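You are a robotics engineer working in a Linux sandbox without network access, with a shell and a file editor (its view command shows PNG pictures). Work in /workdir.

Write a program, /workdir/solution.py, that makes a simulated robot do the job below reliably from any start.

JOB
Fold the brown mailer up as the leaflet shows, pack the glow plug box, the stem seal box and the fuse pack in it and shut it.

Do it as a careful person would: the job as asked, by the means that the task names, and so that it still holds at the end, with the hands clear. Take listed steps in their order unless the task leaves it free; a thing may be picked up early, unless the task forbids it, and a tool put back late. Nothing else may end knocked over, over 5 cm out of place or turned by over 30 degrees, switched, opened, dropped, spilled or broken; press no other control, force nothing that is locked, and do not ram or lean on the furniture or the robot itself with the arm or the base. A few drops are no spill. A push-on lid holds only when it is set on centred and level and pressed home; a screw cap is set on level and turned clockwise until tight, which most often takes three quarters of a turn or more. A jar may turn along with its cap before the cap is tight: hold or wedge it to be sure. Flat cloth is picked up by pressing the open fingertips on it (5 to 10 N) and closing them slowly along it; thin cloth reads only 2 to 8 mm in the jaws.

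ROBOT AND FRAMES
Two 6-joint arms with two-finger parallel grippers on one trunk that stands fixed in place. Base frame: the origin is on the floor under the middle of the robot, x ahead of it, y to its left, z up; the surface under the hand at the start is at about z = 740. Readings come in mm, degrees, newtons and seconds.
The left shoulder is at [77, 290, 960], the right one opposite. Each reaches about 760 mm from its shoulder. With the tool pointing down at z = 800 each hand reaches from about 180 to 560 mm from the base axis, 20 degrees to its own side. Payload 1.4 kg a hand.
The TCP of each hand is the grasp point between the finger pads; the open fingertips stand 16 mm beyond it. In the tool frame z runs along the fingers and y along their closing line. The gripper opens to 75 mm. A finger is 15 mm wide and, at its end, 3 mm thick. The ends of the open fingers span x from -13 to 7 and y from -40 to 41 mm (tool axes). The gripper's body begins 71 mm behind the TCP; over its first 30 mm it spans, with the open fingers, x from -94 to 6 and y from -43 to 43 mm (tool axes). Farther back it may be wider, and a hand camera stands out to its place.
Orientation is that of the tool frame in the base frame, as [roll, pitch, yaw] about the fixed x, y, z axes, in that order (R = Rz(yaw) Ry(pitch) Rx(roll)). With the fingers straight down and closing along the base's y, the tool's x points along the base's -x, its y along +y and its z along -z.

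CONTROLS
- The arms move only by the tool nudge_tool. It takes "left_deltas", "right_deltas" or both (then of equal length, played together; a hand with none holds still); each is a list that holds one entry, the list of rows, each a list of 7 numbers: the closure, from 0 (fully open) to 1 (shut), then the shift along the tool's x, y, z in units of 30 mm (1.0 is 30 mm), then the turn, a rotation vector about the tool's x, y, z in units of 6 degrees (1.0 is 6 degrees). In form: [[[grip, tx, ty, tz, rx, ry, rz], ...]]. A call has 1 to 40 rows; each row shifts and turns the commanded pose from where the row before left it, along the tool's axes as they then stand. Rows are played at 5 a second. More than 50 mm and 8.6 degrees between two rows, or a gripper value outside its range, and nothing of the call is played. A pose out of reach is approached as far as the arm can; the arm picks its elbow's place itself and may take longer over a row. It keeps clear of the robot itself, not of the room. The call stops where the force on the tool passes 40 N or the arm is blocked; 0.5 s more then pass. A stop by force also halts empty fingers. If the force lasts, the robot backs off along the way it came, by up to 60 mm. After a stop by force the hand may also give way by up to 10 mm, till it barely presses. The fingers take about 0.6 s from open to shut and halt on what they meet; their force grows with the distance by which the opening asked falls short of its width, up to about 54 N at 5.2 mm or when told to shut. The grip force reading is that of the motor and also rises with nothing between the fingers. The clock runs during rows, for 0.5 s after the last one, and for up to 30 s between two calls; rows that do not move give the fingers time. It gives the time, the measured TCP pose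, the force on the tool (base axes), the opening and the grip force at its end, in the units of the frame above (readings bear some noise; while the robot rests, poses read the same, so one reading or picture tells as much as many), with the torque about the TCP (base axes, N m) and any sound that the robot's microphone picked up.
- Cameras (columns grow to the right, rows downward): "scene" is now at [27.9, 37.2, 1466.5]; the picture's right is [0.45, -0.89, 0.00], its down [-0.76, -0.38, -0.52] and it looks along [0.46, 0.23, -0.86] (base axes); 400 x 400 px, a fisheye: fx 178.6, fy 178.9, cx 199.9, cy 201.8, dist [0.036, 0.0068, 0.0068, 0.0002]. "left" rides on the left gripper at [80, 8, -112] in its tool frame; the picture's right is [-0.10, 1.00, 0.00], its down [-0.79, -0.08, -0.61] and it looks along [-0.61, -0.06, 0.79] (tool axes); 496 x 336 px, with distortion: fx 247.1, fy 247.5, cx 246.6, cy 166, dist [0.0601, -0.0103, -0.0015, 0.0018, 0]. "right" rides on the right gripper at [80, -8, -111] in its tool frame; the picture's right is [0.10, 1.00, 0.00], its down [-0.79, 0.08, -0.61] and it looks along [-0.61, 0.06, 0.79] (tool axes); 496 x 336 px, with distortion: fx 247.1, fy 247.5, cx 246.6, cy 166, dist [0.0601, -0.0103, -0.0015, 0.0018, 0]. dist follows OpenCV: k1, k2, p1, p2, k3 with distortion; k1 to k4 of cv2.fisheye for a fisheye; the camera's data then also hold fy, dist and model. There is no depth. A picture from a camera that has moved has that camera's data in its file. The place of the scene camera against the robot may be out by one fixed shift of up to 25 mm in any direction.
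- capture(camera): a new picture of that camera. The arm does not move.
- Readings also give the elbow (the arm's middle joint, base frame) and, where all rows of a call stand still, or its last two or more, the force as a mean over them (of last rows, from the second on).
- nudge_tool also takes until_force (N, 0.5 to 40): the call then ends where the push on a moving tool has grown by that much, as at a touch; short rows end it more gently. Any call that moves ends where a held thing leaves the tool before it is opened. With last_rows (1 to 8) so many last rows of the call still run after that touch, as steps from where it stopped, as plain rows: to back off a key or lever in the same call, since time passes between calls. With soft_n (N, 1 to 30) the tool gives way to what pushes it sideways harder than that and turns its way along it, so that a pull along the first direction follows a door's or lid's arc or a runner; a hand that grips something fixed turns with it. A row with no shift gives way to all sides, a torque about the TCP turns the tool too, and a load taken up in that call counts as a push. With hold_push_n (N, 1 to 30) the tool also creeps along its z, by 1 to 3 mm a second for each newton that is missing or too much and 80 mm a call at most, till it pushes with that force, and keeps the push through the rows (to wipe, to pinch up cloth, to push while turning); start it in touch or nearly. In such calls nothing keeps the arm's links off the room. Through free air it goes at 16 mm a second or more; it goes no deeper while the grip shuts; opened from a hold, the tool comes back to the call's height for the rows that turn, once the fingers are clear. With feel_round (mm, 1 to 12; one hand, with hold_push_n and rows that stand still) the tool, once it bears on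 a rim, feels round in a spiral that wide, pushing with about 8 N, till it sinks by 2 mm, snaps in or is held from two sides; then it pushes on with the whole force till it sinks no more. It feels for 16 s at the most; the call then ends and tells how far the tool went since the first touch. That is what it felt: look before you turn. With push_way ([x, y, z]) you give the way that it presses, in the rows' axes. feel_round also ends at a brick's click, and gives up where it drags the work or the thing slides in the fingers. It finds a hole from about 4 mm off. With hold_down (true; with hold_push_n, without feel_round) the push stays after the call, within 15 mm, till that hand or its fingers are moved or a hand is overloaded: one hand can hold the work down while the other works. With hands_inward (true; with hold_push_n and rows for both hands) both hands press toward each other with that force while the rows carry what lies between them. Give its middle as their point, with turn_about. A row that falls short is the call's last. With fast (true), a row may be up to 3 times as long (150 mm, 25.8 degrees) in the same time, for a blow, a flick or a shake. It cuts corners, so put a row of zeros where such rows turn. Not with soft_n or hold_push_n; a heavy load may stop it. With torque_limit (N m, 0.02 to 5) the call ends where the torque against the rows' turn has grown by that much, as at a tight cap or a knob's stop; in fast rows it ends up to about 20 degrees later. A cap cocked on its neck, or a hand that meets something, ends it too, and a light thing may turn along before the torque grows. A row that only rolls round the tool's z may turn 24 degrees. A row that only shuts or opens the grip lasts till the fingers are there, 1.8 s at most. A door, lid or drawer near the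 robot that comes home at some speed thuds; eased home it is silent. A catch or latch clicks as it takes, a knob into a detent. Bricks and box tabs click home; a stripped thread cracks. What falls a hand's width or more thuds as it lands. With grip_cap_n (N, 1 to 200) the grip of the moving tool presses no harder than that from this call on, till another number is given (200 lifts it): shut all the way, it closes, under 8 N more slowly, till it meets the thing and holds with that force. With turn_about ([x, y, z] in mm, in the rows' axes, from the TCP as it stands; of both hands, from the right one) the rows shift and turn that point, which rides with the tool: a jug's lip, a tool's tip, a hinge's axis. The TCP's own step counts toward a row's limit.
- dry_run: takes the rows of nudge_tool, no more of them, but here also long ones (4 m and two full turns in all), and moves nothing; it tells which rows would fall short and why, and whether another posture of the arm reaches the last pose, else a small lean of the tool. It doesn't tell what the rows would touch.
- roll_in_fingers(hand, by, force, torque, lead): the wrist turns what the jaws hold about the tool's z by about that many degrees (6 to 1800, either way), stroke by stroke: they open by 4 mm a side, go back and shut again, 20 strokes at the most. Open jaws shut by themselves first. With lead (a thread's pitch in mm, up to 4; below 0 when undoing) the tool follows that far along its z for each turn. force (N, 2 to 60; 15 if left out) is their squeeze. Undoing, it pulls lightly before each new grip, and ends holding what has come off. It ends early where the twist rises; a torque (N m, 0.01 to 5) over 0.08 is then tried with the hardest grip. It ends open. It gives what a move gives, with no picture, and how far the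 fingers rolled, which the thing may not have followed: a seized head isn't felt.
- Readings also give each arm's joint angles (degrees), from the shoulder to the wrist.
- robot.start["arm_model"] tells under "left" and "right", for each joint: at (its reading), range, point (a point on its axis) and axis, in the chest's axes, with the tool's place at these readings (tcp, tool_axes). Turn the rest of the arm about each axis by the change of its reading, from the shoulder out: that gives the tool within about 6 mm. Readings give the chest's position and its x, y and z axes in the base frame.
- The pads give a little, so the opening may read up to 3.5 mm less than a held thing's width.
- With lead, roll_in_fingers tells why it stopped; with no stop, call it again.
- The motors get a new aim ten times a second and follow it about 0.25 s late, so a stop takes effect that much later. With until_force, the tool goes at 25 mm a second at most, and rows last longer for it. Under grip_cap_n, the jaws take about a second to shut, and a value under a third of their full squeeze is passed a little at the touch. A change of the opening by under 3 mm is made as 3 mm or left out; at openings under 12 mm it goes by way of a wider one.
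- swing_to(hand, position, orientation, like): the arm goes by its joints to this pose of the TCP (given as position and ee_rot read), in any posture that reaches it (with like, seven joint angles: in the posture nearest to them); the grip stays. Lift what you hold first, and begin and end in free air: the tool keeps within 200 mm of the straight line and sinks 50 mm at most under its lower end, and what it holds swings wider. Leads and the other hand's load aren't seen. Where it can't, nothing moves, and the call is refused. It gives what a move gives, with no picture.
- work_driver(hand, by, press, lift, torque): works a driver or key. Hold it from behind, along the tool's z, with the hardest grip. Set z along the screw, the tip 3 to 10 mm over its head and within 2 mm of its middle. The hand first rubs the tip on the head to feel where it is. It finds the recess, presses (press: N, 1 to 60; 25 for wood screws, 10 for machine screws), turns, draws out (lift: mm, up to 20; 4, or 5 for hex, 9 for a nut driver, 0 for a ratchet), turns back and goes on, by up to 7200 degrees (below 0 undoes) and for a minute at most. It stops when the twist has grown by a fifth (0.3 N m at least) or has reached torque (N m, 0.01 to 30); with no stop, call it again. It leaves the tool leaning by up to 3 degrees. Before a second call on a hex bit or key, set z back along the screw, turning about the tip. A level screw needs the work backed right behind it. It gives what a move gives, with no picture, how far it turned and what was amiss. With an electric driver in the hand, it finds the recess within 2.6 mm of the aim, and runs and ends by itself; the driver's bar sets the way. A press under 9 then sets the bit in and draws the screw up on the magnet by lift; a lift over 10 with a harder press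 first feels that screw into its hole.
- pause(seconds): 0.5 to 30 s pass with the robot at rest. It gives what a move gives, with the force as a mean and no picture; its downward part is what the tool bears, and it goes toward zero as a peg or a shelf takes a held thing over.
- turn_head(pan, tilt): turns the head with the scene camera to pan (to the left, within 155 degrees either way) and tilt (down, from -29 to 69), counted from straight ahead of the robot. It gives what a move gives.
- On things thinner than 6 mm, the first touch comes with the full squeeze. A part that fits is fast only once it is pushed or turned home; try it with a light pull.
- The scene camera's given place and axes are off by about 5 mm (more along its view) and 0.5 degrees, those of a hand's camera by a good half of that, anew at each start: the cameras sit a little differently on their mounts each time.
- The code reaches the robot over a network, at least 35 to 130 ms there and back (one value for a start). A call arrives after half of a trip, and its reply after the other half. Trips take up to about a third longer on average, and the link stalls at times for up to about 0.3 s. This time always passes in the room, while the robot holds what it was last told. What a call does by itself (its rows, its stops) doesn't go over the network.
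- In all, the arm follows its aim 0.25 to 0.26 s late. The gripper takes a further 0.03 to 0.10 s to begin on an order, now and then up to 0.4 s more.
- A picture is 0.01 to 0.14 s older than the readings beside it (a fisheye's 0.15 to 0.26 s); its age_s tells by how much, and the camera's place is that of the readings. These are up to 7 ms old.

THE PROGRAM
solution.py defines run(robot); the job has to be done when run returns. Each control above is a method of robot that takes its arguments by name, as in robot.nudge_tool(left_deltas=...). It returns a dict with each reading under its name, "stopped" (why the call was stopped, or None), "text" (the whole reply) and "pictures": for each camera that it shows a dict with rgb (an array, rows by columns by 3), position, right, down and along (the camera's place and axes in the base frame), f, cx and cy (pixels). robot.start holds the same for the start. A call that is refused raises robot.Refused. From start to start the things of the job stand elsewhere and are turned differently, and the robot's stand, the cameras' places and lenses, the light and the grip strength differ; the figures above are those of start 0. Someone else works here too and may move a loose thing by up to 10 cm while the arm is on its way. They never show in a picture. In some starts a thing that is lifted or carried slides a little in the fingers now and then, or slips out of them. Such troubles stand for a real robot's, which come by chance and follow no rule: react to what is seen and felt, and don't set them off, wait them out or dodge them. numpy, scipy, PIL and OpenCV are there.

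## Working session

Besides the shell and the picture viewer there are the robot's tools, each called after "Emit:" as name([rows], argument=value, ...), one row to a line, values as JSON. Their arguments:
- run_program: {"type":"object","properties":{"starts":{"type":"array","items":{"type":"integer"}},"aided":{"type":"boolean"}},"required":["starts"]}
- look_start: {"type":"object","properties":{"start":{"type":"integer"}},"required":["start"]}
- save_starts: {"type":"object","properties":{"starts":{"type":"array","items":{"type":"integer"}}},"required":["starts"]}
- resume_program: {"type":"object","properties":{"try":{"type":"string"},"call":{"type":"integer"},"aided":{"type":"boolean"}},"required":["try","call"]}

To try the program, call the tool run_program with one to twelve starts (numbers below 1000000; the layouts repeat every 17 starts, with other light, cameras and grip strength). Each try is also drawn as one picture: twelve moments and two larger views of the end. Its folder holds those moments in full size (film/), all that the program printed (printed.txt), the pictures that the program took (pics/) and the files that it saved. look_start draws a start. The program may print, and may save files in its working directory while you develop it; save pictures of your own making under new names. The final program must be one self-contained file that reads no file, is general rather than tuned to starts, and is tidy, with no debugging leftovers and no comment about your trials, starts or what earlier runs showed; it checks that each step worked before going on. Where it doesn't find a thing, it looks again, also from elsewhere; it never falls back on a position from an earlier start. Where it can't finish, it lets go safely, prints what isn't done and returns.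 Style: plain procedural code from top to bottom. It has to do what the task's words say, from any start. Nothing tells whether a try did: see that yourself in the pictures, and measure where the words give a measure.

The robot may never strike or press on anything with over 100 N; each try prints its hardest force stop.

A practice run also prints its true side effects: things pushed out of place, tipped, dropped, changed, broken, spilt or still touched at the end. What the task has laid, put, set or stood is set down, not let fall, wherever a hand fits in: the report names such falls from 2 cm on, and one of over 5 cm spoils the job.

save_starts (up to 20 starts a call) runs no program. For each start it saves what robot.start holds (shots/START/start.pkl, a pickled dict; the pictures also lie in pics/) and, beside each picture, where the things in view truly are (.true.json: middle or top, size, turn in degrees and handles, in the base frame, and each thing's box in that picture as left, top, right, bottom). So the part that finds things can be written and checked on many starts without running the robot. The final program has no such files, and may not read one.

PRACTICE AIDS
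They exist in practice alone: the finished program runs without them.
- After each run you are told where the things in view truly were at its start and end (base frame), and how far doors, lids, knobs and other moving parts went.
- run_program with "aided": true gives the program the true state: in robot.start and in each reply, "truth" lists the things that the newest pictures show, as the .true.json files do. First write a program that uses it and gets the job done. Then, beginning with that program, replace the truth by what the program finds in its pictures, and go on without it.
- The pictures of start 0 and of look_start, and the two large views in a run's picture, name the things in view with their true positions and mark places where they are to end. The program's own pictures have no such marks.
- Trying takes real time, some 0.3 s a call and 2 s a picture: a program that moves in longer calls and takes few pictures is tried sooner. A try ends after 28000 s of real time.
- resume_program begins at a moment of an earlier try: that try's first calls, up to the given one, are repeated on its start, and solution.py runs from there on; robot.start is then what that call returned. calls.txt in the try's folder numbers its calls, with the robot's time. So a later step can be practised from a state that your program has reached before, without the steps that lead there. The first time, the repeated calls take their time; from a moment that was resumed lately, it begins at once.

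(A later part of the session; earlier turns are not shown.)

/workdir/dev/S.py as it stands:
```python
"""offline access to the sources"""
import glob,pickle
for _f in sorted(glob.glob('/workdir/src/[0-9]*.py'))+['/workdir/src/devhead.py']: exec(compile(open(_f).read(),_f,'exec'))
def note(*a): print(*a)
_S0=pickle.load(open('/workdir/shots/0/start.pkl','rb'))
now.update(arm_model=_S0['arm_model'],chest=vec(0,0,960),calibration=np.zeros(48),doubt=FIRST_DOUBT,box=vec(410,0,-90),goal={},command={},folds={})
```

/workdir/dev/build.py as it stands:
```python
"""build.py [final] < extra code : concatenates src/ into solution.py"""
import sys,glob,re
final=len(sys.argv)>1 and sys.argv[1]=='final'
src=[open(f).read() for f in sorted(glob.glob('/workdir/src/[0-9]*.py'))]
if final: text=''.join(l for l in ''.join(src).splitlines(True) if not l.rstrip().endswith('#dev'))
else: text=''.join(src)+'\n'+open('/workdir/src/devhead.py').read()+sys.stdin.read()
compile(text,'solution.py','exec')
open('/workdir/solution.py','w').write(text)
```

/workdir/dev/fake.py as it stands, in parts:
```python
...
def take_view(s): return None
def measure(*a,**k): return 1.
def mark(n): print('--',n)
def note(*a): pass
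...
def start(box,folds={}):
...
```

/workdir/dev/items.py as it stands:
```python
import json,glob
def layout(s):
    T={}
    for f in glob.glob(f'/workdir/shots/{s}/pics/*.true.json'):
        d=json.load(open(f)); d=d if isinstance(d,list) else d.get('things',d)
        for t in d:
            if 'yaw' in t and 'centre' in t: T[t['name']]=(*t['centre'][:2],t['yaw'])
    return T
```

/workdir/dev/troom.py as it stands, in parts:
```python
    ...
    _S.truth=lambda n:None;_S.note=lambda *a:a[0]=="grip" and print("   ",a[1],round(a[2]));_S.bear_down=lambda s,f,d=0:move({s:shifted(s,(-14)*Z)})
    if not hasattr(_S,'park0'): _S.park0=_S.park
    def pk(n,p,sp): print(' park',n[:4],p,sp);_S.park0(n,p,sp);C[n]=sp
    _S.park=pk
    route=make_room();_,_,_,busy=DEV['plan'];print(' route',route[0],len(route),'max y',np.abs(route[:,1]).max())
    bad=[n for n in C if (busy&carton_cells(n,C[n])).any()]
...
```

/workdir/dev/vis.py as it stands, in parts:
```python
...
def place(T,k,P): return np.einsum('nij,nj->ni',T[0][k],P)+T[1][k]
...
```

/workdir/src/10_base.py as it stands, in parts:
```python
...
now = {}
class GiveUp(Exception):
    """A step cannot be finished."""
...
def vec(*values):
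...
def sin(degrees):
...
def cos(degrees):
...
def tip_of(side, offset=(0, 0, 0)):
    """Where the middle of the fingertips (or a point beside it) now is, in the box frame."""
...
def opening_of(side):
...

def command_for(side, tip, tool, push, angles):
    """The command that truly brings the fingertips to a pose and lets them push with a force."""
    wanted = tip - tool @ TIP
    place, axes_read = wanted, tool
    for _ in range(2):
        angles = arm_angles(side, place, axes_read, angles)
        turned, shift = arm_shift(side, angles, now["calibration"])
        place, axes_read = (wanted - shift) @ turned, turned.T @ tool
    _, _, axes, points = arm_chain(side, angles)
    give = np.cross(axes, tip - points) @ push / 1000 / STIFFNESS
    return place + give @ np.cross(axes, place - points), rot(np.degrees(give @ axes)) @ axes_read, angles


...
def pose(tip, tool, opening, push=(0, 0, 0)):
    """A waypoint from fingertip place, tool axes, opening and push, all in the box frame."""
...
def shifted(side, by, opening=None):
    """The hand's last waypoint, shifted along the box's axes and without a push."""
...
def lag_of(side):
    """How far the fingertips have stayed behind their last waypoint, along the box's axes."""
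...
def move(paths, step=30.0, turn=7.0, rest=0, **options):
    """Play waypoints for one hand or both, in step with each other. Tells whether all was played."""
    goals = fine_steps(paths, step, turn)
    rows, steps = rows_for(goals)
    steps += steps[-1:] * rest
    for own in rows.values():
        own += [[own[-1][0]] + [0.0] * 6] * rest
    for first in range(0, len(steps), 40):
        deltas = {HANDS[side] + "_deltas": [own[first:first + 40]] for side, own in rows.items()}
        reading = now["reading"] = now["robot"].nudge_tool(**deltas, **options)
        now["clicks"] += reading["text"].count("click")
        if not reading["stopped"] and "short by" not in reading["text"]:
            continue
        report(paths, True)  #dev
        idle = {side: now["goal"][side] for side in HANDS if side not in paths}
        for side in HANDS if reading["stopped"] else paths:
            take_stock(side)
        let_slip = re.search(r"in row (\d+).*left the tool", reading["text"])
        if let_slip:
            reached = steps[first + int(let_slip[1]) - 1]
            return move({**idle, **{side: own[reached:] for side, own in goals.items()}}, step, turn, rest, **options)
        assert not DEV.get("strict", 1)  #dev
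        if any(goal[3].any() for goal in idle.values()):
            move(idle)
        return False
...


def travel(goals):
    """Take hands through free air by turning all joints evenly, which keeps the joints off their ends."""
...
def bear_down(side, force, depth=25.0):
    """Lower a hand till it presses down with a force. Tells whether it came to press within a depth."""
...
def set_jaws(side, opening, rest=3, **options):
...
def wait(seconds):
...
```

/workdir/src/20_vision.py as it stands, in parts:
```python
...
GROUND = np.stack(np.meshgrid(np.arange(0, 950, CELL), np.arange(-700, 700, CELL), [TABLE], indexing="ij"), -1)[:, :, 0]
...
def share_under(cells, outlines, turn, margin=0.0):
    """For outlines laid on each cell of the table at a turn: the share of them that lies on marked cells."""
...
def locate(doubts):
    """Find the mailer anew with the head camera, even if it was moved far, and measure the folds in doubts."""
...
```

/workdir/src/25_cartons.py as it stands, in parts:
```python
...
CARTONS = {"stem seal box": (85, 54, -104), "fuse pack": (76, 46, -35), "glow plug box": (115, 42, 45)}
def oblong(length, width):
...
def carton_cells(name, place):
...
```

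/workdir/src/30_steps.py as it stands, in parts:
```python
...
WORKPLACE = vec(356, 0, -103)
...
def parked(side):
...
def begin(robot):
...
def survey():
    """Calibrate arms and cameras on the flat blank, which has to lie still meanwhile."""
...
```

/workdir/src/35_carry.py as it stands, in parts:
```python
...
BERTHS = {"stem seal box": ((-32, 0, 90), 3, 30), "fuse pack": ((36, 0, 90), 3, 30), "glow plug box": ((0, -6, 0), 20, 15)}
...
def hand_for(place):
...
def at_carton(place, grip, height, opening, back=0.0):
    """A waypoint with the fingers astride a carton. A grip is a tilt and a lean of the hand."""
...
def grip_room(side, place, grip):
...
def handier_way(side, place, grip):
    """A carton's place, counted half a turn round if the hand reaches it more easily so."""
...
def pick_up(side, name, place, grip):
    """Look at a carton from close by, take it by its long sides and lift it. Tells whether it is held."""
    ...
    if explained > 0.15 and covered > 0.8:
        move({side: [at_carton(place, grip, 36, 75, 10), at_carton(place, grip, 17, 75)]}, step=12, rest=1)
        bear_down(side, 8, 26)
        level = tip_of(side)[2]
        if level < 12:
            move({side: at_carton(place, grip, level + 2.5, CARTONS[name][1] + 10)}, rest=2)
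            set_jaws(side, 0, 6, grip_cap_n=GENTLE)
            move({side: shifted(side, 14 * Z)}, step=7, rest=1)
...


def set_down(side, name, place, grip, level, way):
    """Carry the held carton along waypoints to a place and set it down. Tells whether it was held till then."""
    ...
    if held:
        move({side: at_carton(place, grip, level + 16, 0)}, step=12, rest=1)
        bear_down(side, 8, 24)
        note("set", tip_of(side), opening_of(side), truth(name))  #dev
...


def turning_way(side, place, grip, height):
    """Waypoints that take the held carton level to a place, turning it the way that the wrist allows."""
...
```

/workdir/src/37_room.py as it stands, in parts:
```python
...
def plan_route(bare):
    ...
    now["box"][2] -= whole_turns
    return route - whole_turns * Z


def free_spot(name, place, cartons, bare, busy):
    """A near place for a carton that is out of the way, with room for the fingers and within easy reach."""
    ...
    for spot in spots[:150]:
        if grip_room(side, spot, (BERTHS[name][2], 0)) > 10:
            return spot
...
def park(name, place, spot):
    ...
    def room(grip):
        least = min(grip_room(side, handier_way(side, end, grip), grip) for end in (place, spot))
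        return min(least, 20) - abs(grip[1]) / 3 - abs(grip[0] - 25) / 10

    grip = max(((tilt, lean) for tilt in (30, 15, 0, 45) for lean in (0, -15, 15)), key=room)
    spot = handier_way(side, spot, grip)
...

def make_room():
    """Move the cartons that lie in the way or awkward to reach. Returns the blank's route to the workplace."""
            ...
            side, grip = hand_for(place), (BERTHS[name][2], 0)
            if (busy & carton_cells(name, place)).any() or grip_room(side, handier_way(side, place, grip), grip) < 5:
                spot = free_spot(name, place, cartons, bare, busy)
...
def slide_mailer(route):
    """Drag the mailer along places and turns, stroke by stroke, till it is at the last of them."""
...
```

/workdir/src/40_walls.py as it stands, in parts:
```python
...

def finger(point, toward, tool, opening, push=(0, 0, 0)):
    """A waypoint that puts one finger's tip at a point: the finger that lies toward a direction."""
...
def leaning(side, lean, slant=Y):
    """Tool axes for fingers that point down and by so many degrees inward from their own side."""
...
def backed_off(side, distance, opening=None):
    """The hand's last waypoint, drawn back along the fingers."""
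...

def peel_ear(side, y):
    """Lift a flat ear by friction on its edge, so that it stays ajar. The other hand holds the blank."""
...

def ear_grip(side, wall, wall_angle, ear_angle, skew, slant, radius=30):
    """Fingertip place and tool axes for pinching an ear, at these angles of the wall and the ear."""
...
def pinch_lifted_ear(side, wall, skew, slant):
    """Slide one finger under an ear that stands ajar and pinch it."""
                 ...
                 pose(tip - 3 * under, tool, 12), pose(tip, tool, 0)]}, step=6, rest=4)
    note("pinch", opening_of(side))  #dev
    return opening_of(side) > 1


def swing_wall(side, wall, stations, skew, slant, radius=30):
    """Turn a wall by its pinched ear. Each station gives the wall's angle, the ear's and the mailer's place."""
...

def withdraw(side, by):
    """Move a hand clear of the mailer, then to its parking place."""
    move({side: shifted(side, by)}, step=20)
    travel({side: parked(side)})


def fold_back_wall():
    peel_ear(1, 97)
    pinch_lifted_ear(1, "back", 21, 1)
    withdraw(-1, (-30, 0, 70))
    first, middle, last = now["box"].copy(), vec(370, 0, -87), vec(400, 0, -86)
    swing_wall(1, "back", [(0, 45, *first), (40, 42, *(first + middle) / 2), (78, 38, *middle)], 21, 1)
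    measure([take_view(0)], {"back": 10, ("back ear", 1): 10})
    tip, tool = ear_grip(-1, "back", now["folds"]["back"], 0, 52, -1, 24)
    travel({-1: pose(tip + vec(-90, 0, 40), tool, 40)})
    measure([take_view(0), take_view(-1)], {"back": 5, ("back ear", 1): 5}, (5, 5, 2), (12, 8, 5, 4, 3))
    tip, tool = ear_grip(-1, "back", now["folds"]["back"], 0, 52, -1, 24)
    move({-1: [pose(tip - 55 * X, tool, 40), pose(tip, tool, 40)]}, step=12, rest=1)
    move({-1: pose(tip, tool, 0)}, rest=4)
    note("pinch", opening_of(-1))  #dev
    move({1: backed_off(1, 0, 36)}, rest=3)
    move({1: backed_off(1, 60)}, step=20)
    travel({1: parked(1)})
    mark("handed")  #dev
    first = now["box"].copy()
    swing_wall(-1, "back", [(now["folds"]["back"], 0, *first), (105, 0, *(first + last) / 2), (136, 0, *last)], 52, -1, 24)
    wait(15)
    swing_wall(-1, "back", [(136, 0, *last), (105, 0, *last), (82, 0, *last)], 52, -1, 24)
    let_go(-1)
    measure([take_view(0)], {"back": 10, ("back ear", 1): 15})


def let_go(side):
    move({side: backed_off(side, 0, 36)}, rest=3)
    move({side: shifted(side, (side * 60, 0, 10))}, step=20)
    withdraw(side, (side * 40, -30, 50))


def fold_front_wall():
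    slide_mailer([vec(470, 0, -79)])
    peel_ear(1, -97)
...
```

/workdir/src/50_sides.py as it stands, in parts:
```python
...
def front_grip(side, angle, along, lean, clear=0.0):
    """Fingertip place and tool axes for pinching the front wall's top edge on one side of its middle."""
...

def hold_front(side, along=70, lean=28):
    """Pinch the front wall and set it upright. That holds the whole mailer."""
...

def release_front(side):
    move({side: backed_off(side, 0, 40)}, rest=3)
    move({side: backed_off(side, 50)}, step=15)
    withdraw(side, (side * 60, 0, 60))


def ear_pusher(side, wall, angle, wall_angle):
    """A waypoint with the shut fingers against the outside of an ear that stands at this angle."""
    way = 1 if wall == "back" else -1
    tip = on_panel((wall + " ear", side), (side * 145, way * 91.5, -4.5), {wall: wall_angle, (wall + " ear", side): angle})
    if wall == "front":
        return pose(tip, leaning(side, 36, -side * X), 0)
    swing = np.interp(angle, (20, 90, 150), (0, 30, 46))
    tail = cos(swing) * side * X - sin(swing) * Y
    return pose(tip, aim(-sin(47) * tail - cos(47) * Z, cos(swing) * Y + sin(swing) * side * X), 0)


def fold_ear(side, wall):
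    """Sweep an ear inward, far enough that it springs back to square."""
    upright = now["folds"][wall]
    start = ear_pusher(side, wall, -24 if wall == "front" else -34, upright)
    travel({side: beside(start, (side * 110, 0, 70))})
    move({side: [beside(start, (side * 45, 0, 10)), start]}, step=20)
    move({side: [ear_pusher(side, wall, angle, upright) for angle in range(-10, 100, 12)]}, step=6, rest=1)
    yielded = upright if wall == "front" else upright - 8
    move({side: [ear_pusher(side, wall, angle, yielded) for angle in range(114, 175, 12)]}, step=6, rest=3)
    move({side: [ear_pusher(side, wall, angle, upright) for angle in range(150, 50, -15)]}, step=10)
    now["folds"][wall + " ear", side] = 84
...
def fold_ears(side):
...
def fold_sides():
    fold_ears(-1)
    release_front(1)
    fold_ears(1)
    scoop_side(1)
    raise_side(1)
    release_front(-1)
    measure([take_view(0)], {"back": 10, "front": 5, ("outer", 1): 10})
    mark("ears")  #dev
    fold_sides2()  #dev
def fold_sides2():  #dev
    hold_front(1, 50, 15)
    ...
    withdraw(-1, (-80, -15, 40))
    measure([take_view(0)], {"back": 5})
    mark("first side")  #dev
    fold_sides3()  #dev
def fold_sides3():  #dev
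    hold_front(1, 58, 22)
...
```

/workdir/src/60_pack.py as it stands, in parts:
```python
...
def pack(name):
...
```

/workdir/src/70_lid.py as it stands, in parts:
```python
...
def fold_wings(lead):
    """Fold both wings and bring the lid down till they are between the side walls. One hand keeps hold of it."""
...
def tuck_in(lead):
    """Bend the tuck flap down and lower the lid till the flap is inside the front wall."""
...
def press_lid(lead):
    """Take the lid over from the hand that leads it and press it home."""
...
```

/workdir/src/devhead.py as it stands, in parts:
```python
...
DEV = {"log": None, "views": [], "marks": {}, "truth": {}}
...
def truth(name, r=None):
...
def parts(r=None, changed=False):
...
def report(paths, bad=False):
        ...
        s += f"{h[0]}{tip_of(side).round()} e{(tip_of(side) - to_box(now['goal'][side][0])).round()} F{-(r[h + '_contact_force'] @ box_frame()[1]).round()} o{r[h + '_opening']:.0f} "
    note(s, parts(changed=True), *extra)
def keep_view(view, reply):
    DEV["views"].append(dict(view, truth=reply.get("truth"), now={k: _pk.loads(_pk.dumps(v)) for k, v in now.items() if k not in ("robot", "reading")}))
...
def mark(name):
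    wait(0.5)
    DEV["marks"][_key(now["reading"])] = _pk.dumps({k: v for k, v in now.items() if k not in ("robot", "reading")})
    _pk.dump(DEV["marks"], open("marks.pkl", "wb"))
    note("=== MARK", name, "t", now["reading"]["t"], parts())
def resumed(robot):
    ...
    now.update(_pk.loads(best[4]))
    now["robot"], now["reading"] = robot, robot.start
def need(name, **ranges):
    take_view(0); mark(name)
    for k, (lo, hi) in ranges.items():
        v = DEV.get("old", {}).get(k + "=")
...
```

```bash
cd /workdir && python3 - <<'E'
def sub(f,*pairs):
    s=open(f).read()
    for a,b in pairs:
        assert a in s,(f,a)
        s=s.replace(a,b)
    open(f,'w').write(s)
sub('src/37_room.py',("min(least, 20) - abs(grip[1]) / 3 - abs(grip[0] - 25) / 10","min(least, 16) - abs(grip[1]) / 2 - abs(grip[0] - 25) / 15"),
 ("for tilt in (30, 15, 0, 45) for lean in (0, -15, 15)","for tilt in (-12, 0, 15, 30, 45, 55) for lean in (0, -6, 6, -11, 11)"),
 ("grip_room(side, handier_way(side, place, grip), grip) < 5","grip_room(side, handier_way(side, place, grip), grip) < 9"),
 ("(BERTHS[name][2], 0)) > 10","(BERTHS[name][2], 0)) > 15"),
 ("(busy & carton_cells(name, place)).any()","(busy & carton_cells(name, place)).sum() > 3"))
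sub('src/35_carry.py',('''        move({side: [at_carton(place, grip, 36, 75, 10), at_carton(place, grip, 17, 75)]}, step=12, rest=1)
        bear_down(side, 8, 26)
        level = tip_of(side)[2]
        if level < 12:
            move({side: at_carton(place, grip, level + 2.5, CARTONS[name][1] + 10)}, rest=2)
''','''        width, slope = CARTONS[name][1], abs(sin(grip[1]))
        move({side: [at_carton(place, grip, 40, 75, 10), at_carton(place, grip, 15 + 38 * slope, 75)]}, step=12, rest=1)
        bear_down(side, 8, 24)
        level = tip_of(side)[2] - 38 * slope
        if level < 11:
            move({side: at_carton(place, grip, level + 2.5 + width / 2 * slope, width + 10)}, rest=2)
'''),("at_carton(place, grip, level + 16, 0)}, step=12, rest=1)\n        bear_down(side, 8, 24)","at_carton(place, grip, level + 18, 0)}, step=12, rest=1)\n        bear_down(side, 8, 26)"))
s=open('src/40_walls.py').read()
a=s.index('def peel_ear(');b=s.index('def ear_grip(');c=s.index('def withdraw(')
s=s[:a]+'''def peel_ear(side, y, lean):
    """Lift a flat ear by friction on its edge while the other hand holds the blank. Tells whether it came up."""
    out, length, opening, tool = side * X, 57, 30, leaning(side, lean)
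    edge, spot, holder = vec(side * 157, y, 0), vec(-side * 10, y, 0), leaning(-side, 20)
    move({side: finger(edge + 8 * out + 45 * Z, out, tool, opening), -side: pose(spot + 45 * Z, holder, 0)})
    move({side: finger(edge + 8 * out + 5 * Z, out, tool, opening), -side: pose(spot + 8 * Z, holder, 0)},
         step=15, rest=1)
    move({side: finger(edge + 8 * out, out, tool, opening), -side: pose(spot + 3 * Z, holder, 0, 3 * out - 17 * Z)},
         step=3, rest=1)
    bear_down(side, 9, 12)
    outer_finger = np.sign(tool[:, 1] @ out) * opening / 2 * Y
    edge[2] = tip_of(side, outer_finger)[2]
    move({side: [finger(edge + 8 * out, out, tool, opening, -3 * Z),
                 finger(edge, out, tool, opening, -10 * out - 3.5 * Z)]}, step=2, rest=1)
    note("edge", edge, tip_of(side, outer_finger))  #dev
    hinge = vec(tip_of(side, outer_finger)[0], y, edge[2]) - length * out
    sweep = [hinge + length * (out * cos(angle) + Z * sin(angle)) for angle in range(0, 49, 4)]
    move({side: [finger(point, out, tool, opening, -10 * out) for point in sweep]}, step=4, rest=2)
    borne = lag_of(side) @ out < 12
    move({side: [finger(sweep[-1] + 4 * out + 4 * Z, out, tool, opening),
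                 finger(sweep[-1] + 35 * out + 10 * Z, out, tool, opening)]}, step=8)
    return borne


'''+s[b:c].replace('''    note("pinch", opening_of(side))  #dev
    return opening_of(side) > 1
''','''    return has_card(side)
''')+'''def withdraw(side, by):
    """Move a hand clear of the mailer, then to its parking place."""
    move({side: shifted(side, by)}, step=20)
    travel({side: parked(side)})


def let_go(side):
    move({side: backed_off(side, 0, 36)}, rest=3)
    move({side: shifted(side, (side * 60, 0, 10))}, step=20)
    withdraw(side, (side * 40, -30, 50))


def take_flat_ear(wall, place, skew, slant):
    """Slide the mailer to a place, peel a wall's right ear off the table and pinch it."""
    for lean in (10, 13, 8, 11, 15):
        slide_mailer([place])
        if peel_ear(1, 97 if wall == "back" else -97, lean) and pinch_lifted_ear(1, wall, skew, slant):
            withdraw(-1, (-45, 0, 70))
            return
        note("RETRY peel")  #dev
        set_jaws(1, 30)
        withdraw(1, (50, 0, 40))
        withdraw(-1, (-45, 0, 70))
        locate({})
    raise GiveUp(f"the {wall} wall could not be lifted")


def hand_over_back_wall():
    """Take the half raised back wall by its left ear too, and let go of the right one."""
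    for _ in range(3):
        measure([take_view(0)], {"back": 10, ("back ear", 1): 10})
        tip, tool = ear_grip(-1, "back", now["folds"]["back"], 0, 52, -1, 24)
        travel({-1: pose(tip + vec(-90, 0, 40), tool, 40)})
        measure([take_view(0), take_view(-1)], {"back": 5, ("back ear", 1): 5}, (5, 5, 2), (12, 8, 5, 4, 3))
        tip, tool = ear_grip(-1, "back", now["folds"]["back"], 0, 52, -1, 24)
        move({-1: [pose(tip - 55 * X, tool, 40), pose(tip, tool, 40)]}, step=12, rest=1)
        set_jaws(-1, 0, 4)
        if has_card(-1):
            set_jaws(1, 36)
            move({1: backed_off(1, 60)}, step=20)
            travel({1: parked(1)})
            return
        note("RETRY handover")  #dev
        let_go(-1)
    raise GiveUp("the back wall could not be handed over")


def fold_back_wall():
    """Raise the back wall and hold it overbent for a while, so that it stays nearly upright."""
    take_flat_ear("back", WORKPLACE, 21, 1)
    first, middle, last = now["box"].copy(), vec(370, 0, -87), vec(400, 0, -86)
    swing_wall(1, "back", [(0, 45, *first), (40, 42, *(first + middle) / 2), (78, 38, *middle)], 21, 1)
    hand_over_back_wall()
    first = now["box"].copy()
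    swing_wall(-1, "back", [(now["folds"]["back"], 0, *first), (105, 0, *(first + last) / 2), (136, 0, *last)], 52, -1, 24)
    wait(20)
    swing_wall(-1, "back", [(136, 0, *last), (105, 0, *last), (82, 0, *last)], 52, -1, 24)
    let_go(-1)
    locate({"back": 10, ("back ear", 1): 15})


def fold_front_wall():
    """Raise the front wall in the same way."""
    take_flat_ear("front", vec(470, 0, -79), 39, -1)
    first, last = now["box"].copy(), vec(385, 0, -90)
    swing_wall(1, "front", [(0, 45, *first), (30, 36, *first), (65, 14, *(first + last) / 2), (100, 0, *last),
                            (131, -6, *last)], 39, -1)
    wait(20)
    swing_wall(1, "front", [(131, -6, *last), (105, 0, *last), (80, 3, *last)], 39, -1)
    let_go(1)
    now["folds"]["front"] = FRONT_AT_REST
    locate({"back": 5})
'''
s=s.replace("borne = lag_of(side) @ out < 12","borne = lag_of(side) @ out < 12").replace('def finger(point','FRONT_AT_REST = 74\n\n\ndef finger(point')
open('src/40_walls.py','w').write(s)
sub('src/10_base.py',('def command_for(','def has_card(side):\n    return 1 < opening_of(side) < 9\n\n\ndef command_for('),('DEV.get("strict", 1)','DEV.get("strict", 0)'))
s=open('src/50_sides.py').read()
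a=s.index('def hold_front(');b=s.index('def ear_pusher(')
s=s[:a]+'''def release_front(side):
    move({side: backed_off(side, 0, 46)}, rest=3)
    move({side: backed_off(side, 50)}, step=15)
    withdraw(side, (side * 60, 0, 60))
    if ("inner", 1) not in now["folds"]:
        now["folds"]["front"] = FRONT_AT_REST


def hold_front(side, along=70, lean=28):
    """Pinch the front wall and set it upright. That holds the whole mailer."""
    for off in (0, -12, 10):
        angle = now["folds"]["front"] + off
        tip, tool = front_grip(side, angle, along, lean, 45)
        travel({side: pose(tip + vec(side * 80, 0, 70), tool, 50)})
        move({side: [pose(tip, tool, 50), pose(*front_grip(side, angle, along, lean), 50)]}, step=12, rest=1)
        set_jaws(side, 0, 4)
        if has_card(side):
            move({side: pose(*front_grip(side, 90, along, lean), 0)}, turn=4, rest=1)
            now["folds"]["front"] = 88
            return
        note("RETRY hold")  #dev
        release_front(side)
        locate({"back": 5})
    raise GiveUp("the front wall could not be held")


'''+s[b:]
s=s.replace("    release_front(1)\n    fold_ears(1)","    release_front(1)\n    locate({\"back\": 10})\n    fold_ears(1)")
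s=s.replace('measure([take_view(0)], {"back": 10, "front": 5, ("outer", 1): 10})','locate({"back": 10, ("outer", 1): 10})').replace('measure([take_view(0)], {"back": 5})','locate({"back": 5})')
s=s.replace('    mark("ears")  #dev','    need("ears", Lfe=(75, 105), Lbe=(75, 105), Rfe=(75, 105), Rbe=(75, 105))  #dev').replace('    mark("first side")  #dev','    need("first side", Ri=(85, 95), Ro=(87, 93))  #dev')
open('src/50_sides.py','w').write(s)
sub('src/devhead.py',('    take_view(0); mark(name)\n','    take_view(0); mark(name); parts(changed=True)\n'),
 ('note("=== MARK", name, "t", now["reading"]["t"], parts())','parts(changed=True); note("=== MARK", name, "t", now["reading"]["t"], " ".join(k + v for k, v in DEV["old"].items() if k == "box" or abs(float(v)) > 3).replace("box(", "("), "own", now["box"].round())'),
 ('    note(s, parts(changed=True), *extra)\n','    note(s, parts(changed=True), *(["!!"] if extra and "heard" not in extra[0] else []), *extra)\n    if (truth("brown mailer") or {"tilt": 0})["tilt"] > 25: note("!!! FAILED tipped"); raise GiveUp("tipped")\n'))
E
cat > dev/full.py <<'E'
STAGES=[("placed",lambda:(survey(),slide_mailer(make_room()),survey()),{}),
 ("back",fold_back_wall,dict(B=(60,100))),("front",fold_front_wall,dict(F=(60,100))),
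 ("ears",fold_sides,None),("first side",fold_sides2,None),("sides",fold_sides3,dict(Li=(85,95),Lo=(87,93))),
 ("packed",lambda:[pack(n) for n in BERTHS],{}),("wings",lambda:fold_wings(-1),{}),("shut",lambda:(tuck_in(-1),press_lid(-1)),dict(lid=(86,95)))]
def run(robot):
  try:
    if robot.start["t"]>1: todo=STAGES[[s[0] for s in STAGES].index(resumed(robot))+1:]
    else: begin(robot);todo=STAGES
    for name,do,ranges in todo:
        do()
        if ranges is not None: need(name,**ranges)
        if name==STOP: break
  except GiveUp as e: note("!!! GAVE UP",e);take_view(0)
  robot.turn_head(pan=150,tilt=-25)
E
python3 - <<'E'
s=open('/workdir/src/50_sides.py').read().replace("    fold_sides2()  #dev\n","").replace("    fold_sides3()  #dev\n","")
open('/workdir/src/50_sides.py','w').write(s)
s=open('/workdir/src/devhead.py').read().replace('    wait(0.5)\n','    wait(0.5); now["mark"] = name\n').replace('    now["robot"], now["reading"] = robot, robot.start\n','    now["robot"], now["reading"] = robot, robot.start\n    return now.get("mark")\n')
open('/workdir/src/devhead.py','w').write(s)
E
cat > dev/sum.sh <<'E'
#!/bin/bash
n=${1:-$(ls -d /workdir/runs/*/ | sort -V | tail -1 | xargs basename | cut -d_ -f1)}
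for d in $(ls -d /workdir/runs/${n}_*/ | sort -V); do s=${d##*start}; s=${s%/}
echo "## $(basename $d) L$((s%17)): $(grep MARK $d/log.txt | sed -E 's/=== MARK (.*) t ([0-9]+).*/\1@\2/' | tail -${2:-1} | tr '\n' ' ') $(grep -c ^park $d/log.txt) parks $(grep -E "RETRY|^moved" $d/log.txt | cut -c1-60| tr '\n' ' ')"
grep -E '!!' $d/log.txt | sed -E 's/^([0-9]+ [a-z_]+).*!! /\1 /; s/out of reach, approached as far as the arm can//; s/\(1 is at the shoulder\)//' | cut -c1-130 | head -4; grep -E "Error" $d/printed.txt | tail -1
done
E
chmod +x dev/sum.sh; (echo 'STOP=None'; cat dev/full.py) | python3 dev/build.py; cd dev; python3 troom.py 1 6 8 9 10 11 13 2>&1 | grep -vE "^(pick_up|set_down|set_jaws|<lambda>|drag_stroke):[0-9]+ +([lr] z[0-9]+ ?)+$" | cut -c1-150 | tr '\n' ' ' | sed 's/##/\n/g; s/  */ /g; s/\. / /g'; python3 - <<'E'
from fake import *
import S
S.locate=lambda d:None;S.need=lambda *a,**k:None
start((356,0,-103));S.slide_mailer=lambda r:now.update(box=r[-1].copy());fold_back_wall();fold_front_wall()
E
```

```text
 layout 1 park glow [550 467 105.] [512 404 0.] (30, -11) 10 park fuse [ 372 -223 -124.] [ 496 -380 0.] (30, 0) 16 park stem [ 529 -115 175.] [ 384 -428 0.] (30, 0) 16 route [356 140 -93.] 8 max y 140.0 
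 layout 6 park stem [ 613 -378 62.] [ 528 -364 0.] (45, -6) 12 park glow [528 219 97.] [464 388 -30.] (30, 0) 16 route [ 356 -120 -83.] 7 max y 120.0 
 layout 8 park fuse [ 590 -376 -101.] [ 544 -412 0.] (30, -11) 10 park glow [ 445 345 -122.] [464 388 -30.] (30, 0) 16 park stem [ 462 -306 48.] [ 432 -428 0.] (30, 0) 16 route [ 376 40 -103.] 3 max y 40.0 
 layout 9 park stem [ 360 -342 -126.] [ 496 -380 0.] (30, 0) 16 park fuse [ 682 -259 10.] [ 384 -412 0.] (45, 11) -63 route [476 -20 27.] 14 max y 80.0 
 layout 10 park stem [ 257 -389 24.] [ 464 -460 0.] (0, 11) -16 set_down:74 r m5j3 park:80 r m6j3 park fuse [ 392 -339 -46.] [ 576 -444 0.] (30, 0) 16 park glow [420 330 0.] [464 388 -30.] (30, 0) 16 route [376 -80 47.] 19 max y 200.0 
 layout 11 park stem [ 295 -435 1.] [ 544 -380 0.] (15, 11) -43 park fuse [ 420 -378 25.] [ 432 -412 0.] (30, 0) 16 park glow [430 303 161.] [464 388 -30.] (30, 0) 16 route [ 436 -40 -113.] 5 max y 40.0 
 layout 13 park fuse [ 513 -485 -118.] [ 432 -428 0.] (30, -6) 13 park glow [262 333 137.] [464 388 -30.] (0, 0) 12 route [ 356 -140 -113.] 8 max y 140.0 pinch_lifted_ear:62  r z11
swing_wall:76  l z7
swing_wall:76  r z3
swing_wall:76  r z4
```

```bash
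cd /workdir && python3 - <<'E'
s=open('src/37_room.py').read()
a=s.index('def free_spot(');b=s.index('def make_room(')
s=s[:a]+'''def free_spots(name, side, cartons, forbidden):
    """Places on a hand's side where a carton has room round it for the fingers, the handiest first."""
    length, width, _ = CARTONS[name]
    others = np.any([carton_cells(*carton) for carton in cartons.items() if carton[0] != name], 0)
    spots = []
    for turn in (0, -30, 30, -60, 60, 90):
        free = share_under(forbidden, [oblong(length, width)], turn, 12) < 0.002
        free &= share_under(others, [oblong(length + 50, 150)], turn) < 0.002
        free &= (-side * GROUND[..., 1] > 0) & (np.abs(GROUND[..., 1]) < 480) & (GROUND[..., 0] > 280)
        spots += [vec(x, y, turn) for x, y, _ in GROUND[::5, ::5][free[::5, ::5]]]
    return sorted(spots, key=lambda spot: np.hypot(spot[0] - 470, 1.5 * (abs(spot[1]) - 380)) + abs(spot[2]))


def park(name, cartons, forbidden):
    """Carry a carton to a free spot from which it can be packed. Tells whether there was such a spot."""
    place, side = cartons[name], hand_for(cartons[name])
    rooms = {(tilt, lean): grip_room(side, handier_way(side, place, (tilt, lean)), (tilt, lean))
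             for tilt in (-12, 0, 15, 30, 45, 55) for lean in (0, -6, 6, -11, 11)}
    grips = sorted((grip for grip in rooms if rooms[grip] > 3),
                   key=lambda grip: abs(grip[1]) / 2 + abs(grip[0] - 25) / 15 - min(rooms[grip], 16))
    spots = free_spots(name, side, cartons, forbidden)[:200]
    for grip in grips[:3]:
        for spot in spots:
            if grip_room(side, spot, grip) > 10 and grip_room(side, spot, (BERTHS[name][2], 0)) > 14:
                note("park", name, place, spot, grip, round(rooms[grip]))  #dev
                if pick_up(side, name, handier_way(side, place, grip), grip):
                    set_down(side, name, spot, grip, 0, turning_way(side, spot, grip, 45))
                travel({side: parked(side)})
                return True
    return False


'''+s[b:]
a=s.index('            if (busy & carton_cells');b=s.index('        else:\n            return route')
s=s[:a]+'''            awkward = grip_room(side, handier_way(side, place, grip), grip) < 9
            if (awkward or (busy & carton_cells(name, place)).sum() > 3) and park(name, cartons, busy | ~bare):
                break
'''+s[b:]
open('src/37_room.py','w').write(s)
s=open('dev/troom.py').read()
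a=s.index("    if not hasattr(_S,'park0')");b=s.index("    route=make_room()")
s=s[:a]+"    _S.note=lambda *a:a[0]=='park' and (print(a[1][:4],*a[2:],end='; '),C.update({a[1]:a[3]}))\n"+s[b:]
open('dev/troom.py','w').write(s)
E
cd dev; time python3 troom.py 1 4 5 6 7 8 9 10 11 13 2>&1 | grep -vE "^(pick_up|set_down|set_jaws|<lambda>|drag_stroke):[0-9]+ +([lr] z[0-9]+ ?)+$" | sed -E 's/(pick_up|set_down|set_jaws|<lambda>|drag_stroke):[0-9]+ +([lr] z[0-9]+ ?)+$//' | cut -c1-250 | tr '\n' ' ' | sed 's/##/\n/g; s/  */ /g; s/\. / /g'; cd ..; (echo 'STOP=None'; cat dev/full.py) | python3 dev/build.py
```

```text
 layout 1 glow [550 467 105.] [500 400 -30.] (30, -11) 21; fuse [ 372 -223 -124.] [ 500 -380 0.] (30, 0) 38; stem [ 529 -115 175.] [ 380 -420 0.] (30, 0) 50; route [356 140 -93.] 8 max y 140.0 
 layout 4 fuse [ 646 -327 -59.] [ 560 -380 0.] (45, 0) 23; route [ 516 -140 37.] 15 max y 140.0 
 layout 5 glow [373 376 1.] [500 380 0.] (30, 0) 30; route [ 416 -180 -33.] 10 max y 180.0 STILL IN WAY ['stem seal box'] 
 layout 6 stem [ 613 -378 62.] [ 540 -380 0.] (45, -6) 24; glow [528 219 97.] [500 380 0.] (30, 0) 20; route [ 356 -120 -83.] 7 max y 120.0 
 layout 7 fuse [ 237 -204 -105.] [ 500 -380 0.] (15, 0) 21; stem [ 424 -156 95.] [ 380 -420 0.] (30, 0) 30; route [ 356 180 -103.] 10 max y 180.0 
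 layout 8 fuse [ 590 -376 -101.] [ 520 -400 -30.] (30, -11) 16; glow [ 445 345 -122.] [500 380 0.] (30, 0) 46; stem [ 462 -306 48.] [ 400 -420 0.] (30, 0) 47; route [ 376 40 -103.] 3 max y 40.0 
 layout 9 stem [ 360 -342 -126.] [ 500 -380 0.] (30, 0) 40; fuse [ 682 -259 10.] [ 400 -440 30.] (45, 0) 53; route [476 -20 27.] 14 max y 80.0 
 layout 10 stem [ 257 -389 24.] [ 340 -460 0.] (-12, 0) 22; fuse [ 392 -339 -46.] [ 460 -460 0.] (30, 0) 40; glow [420 330 0.] [500 380 0.] (30, 0) 37; route [376 -80 47.] 19 max y 200.0 
 layout 11 stem [ 295 -435 1.] [ 300 -420 30.] (0, 0) 28; fuse [ 420 -378 25.] [ 500 -380 0.] (30, 0) 47; glow [430 303 161.] [500 380 0.] (30, 0) 41; route [ 436 -40 -113.] 5 max y 40.0 
 layout 13 fuse [ 513 -485 -118.] [ 460 -440 0.] (30, -6) 19; glow [262 333 137.] [480 380 -30.] (0, 0) 29; route [ 356 -140 -113.] 8 max y 140.0 real	1m24.423s
user	1m23.273s
sys	0m1.110s
```

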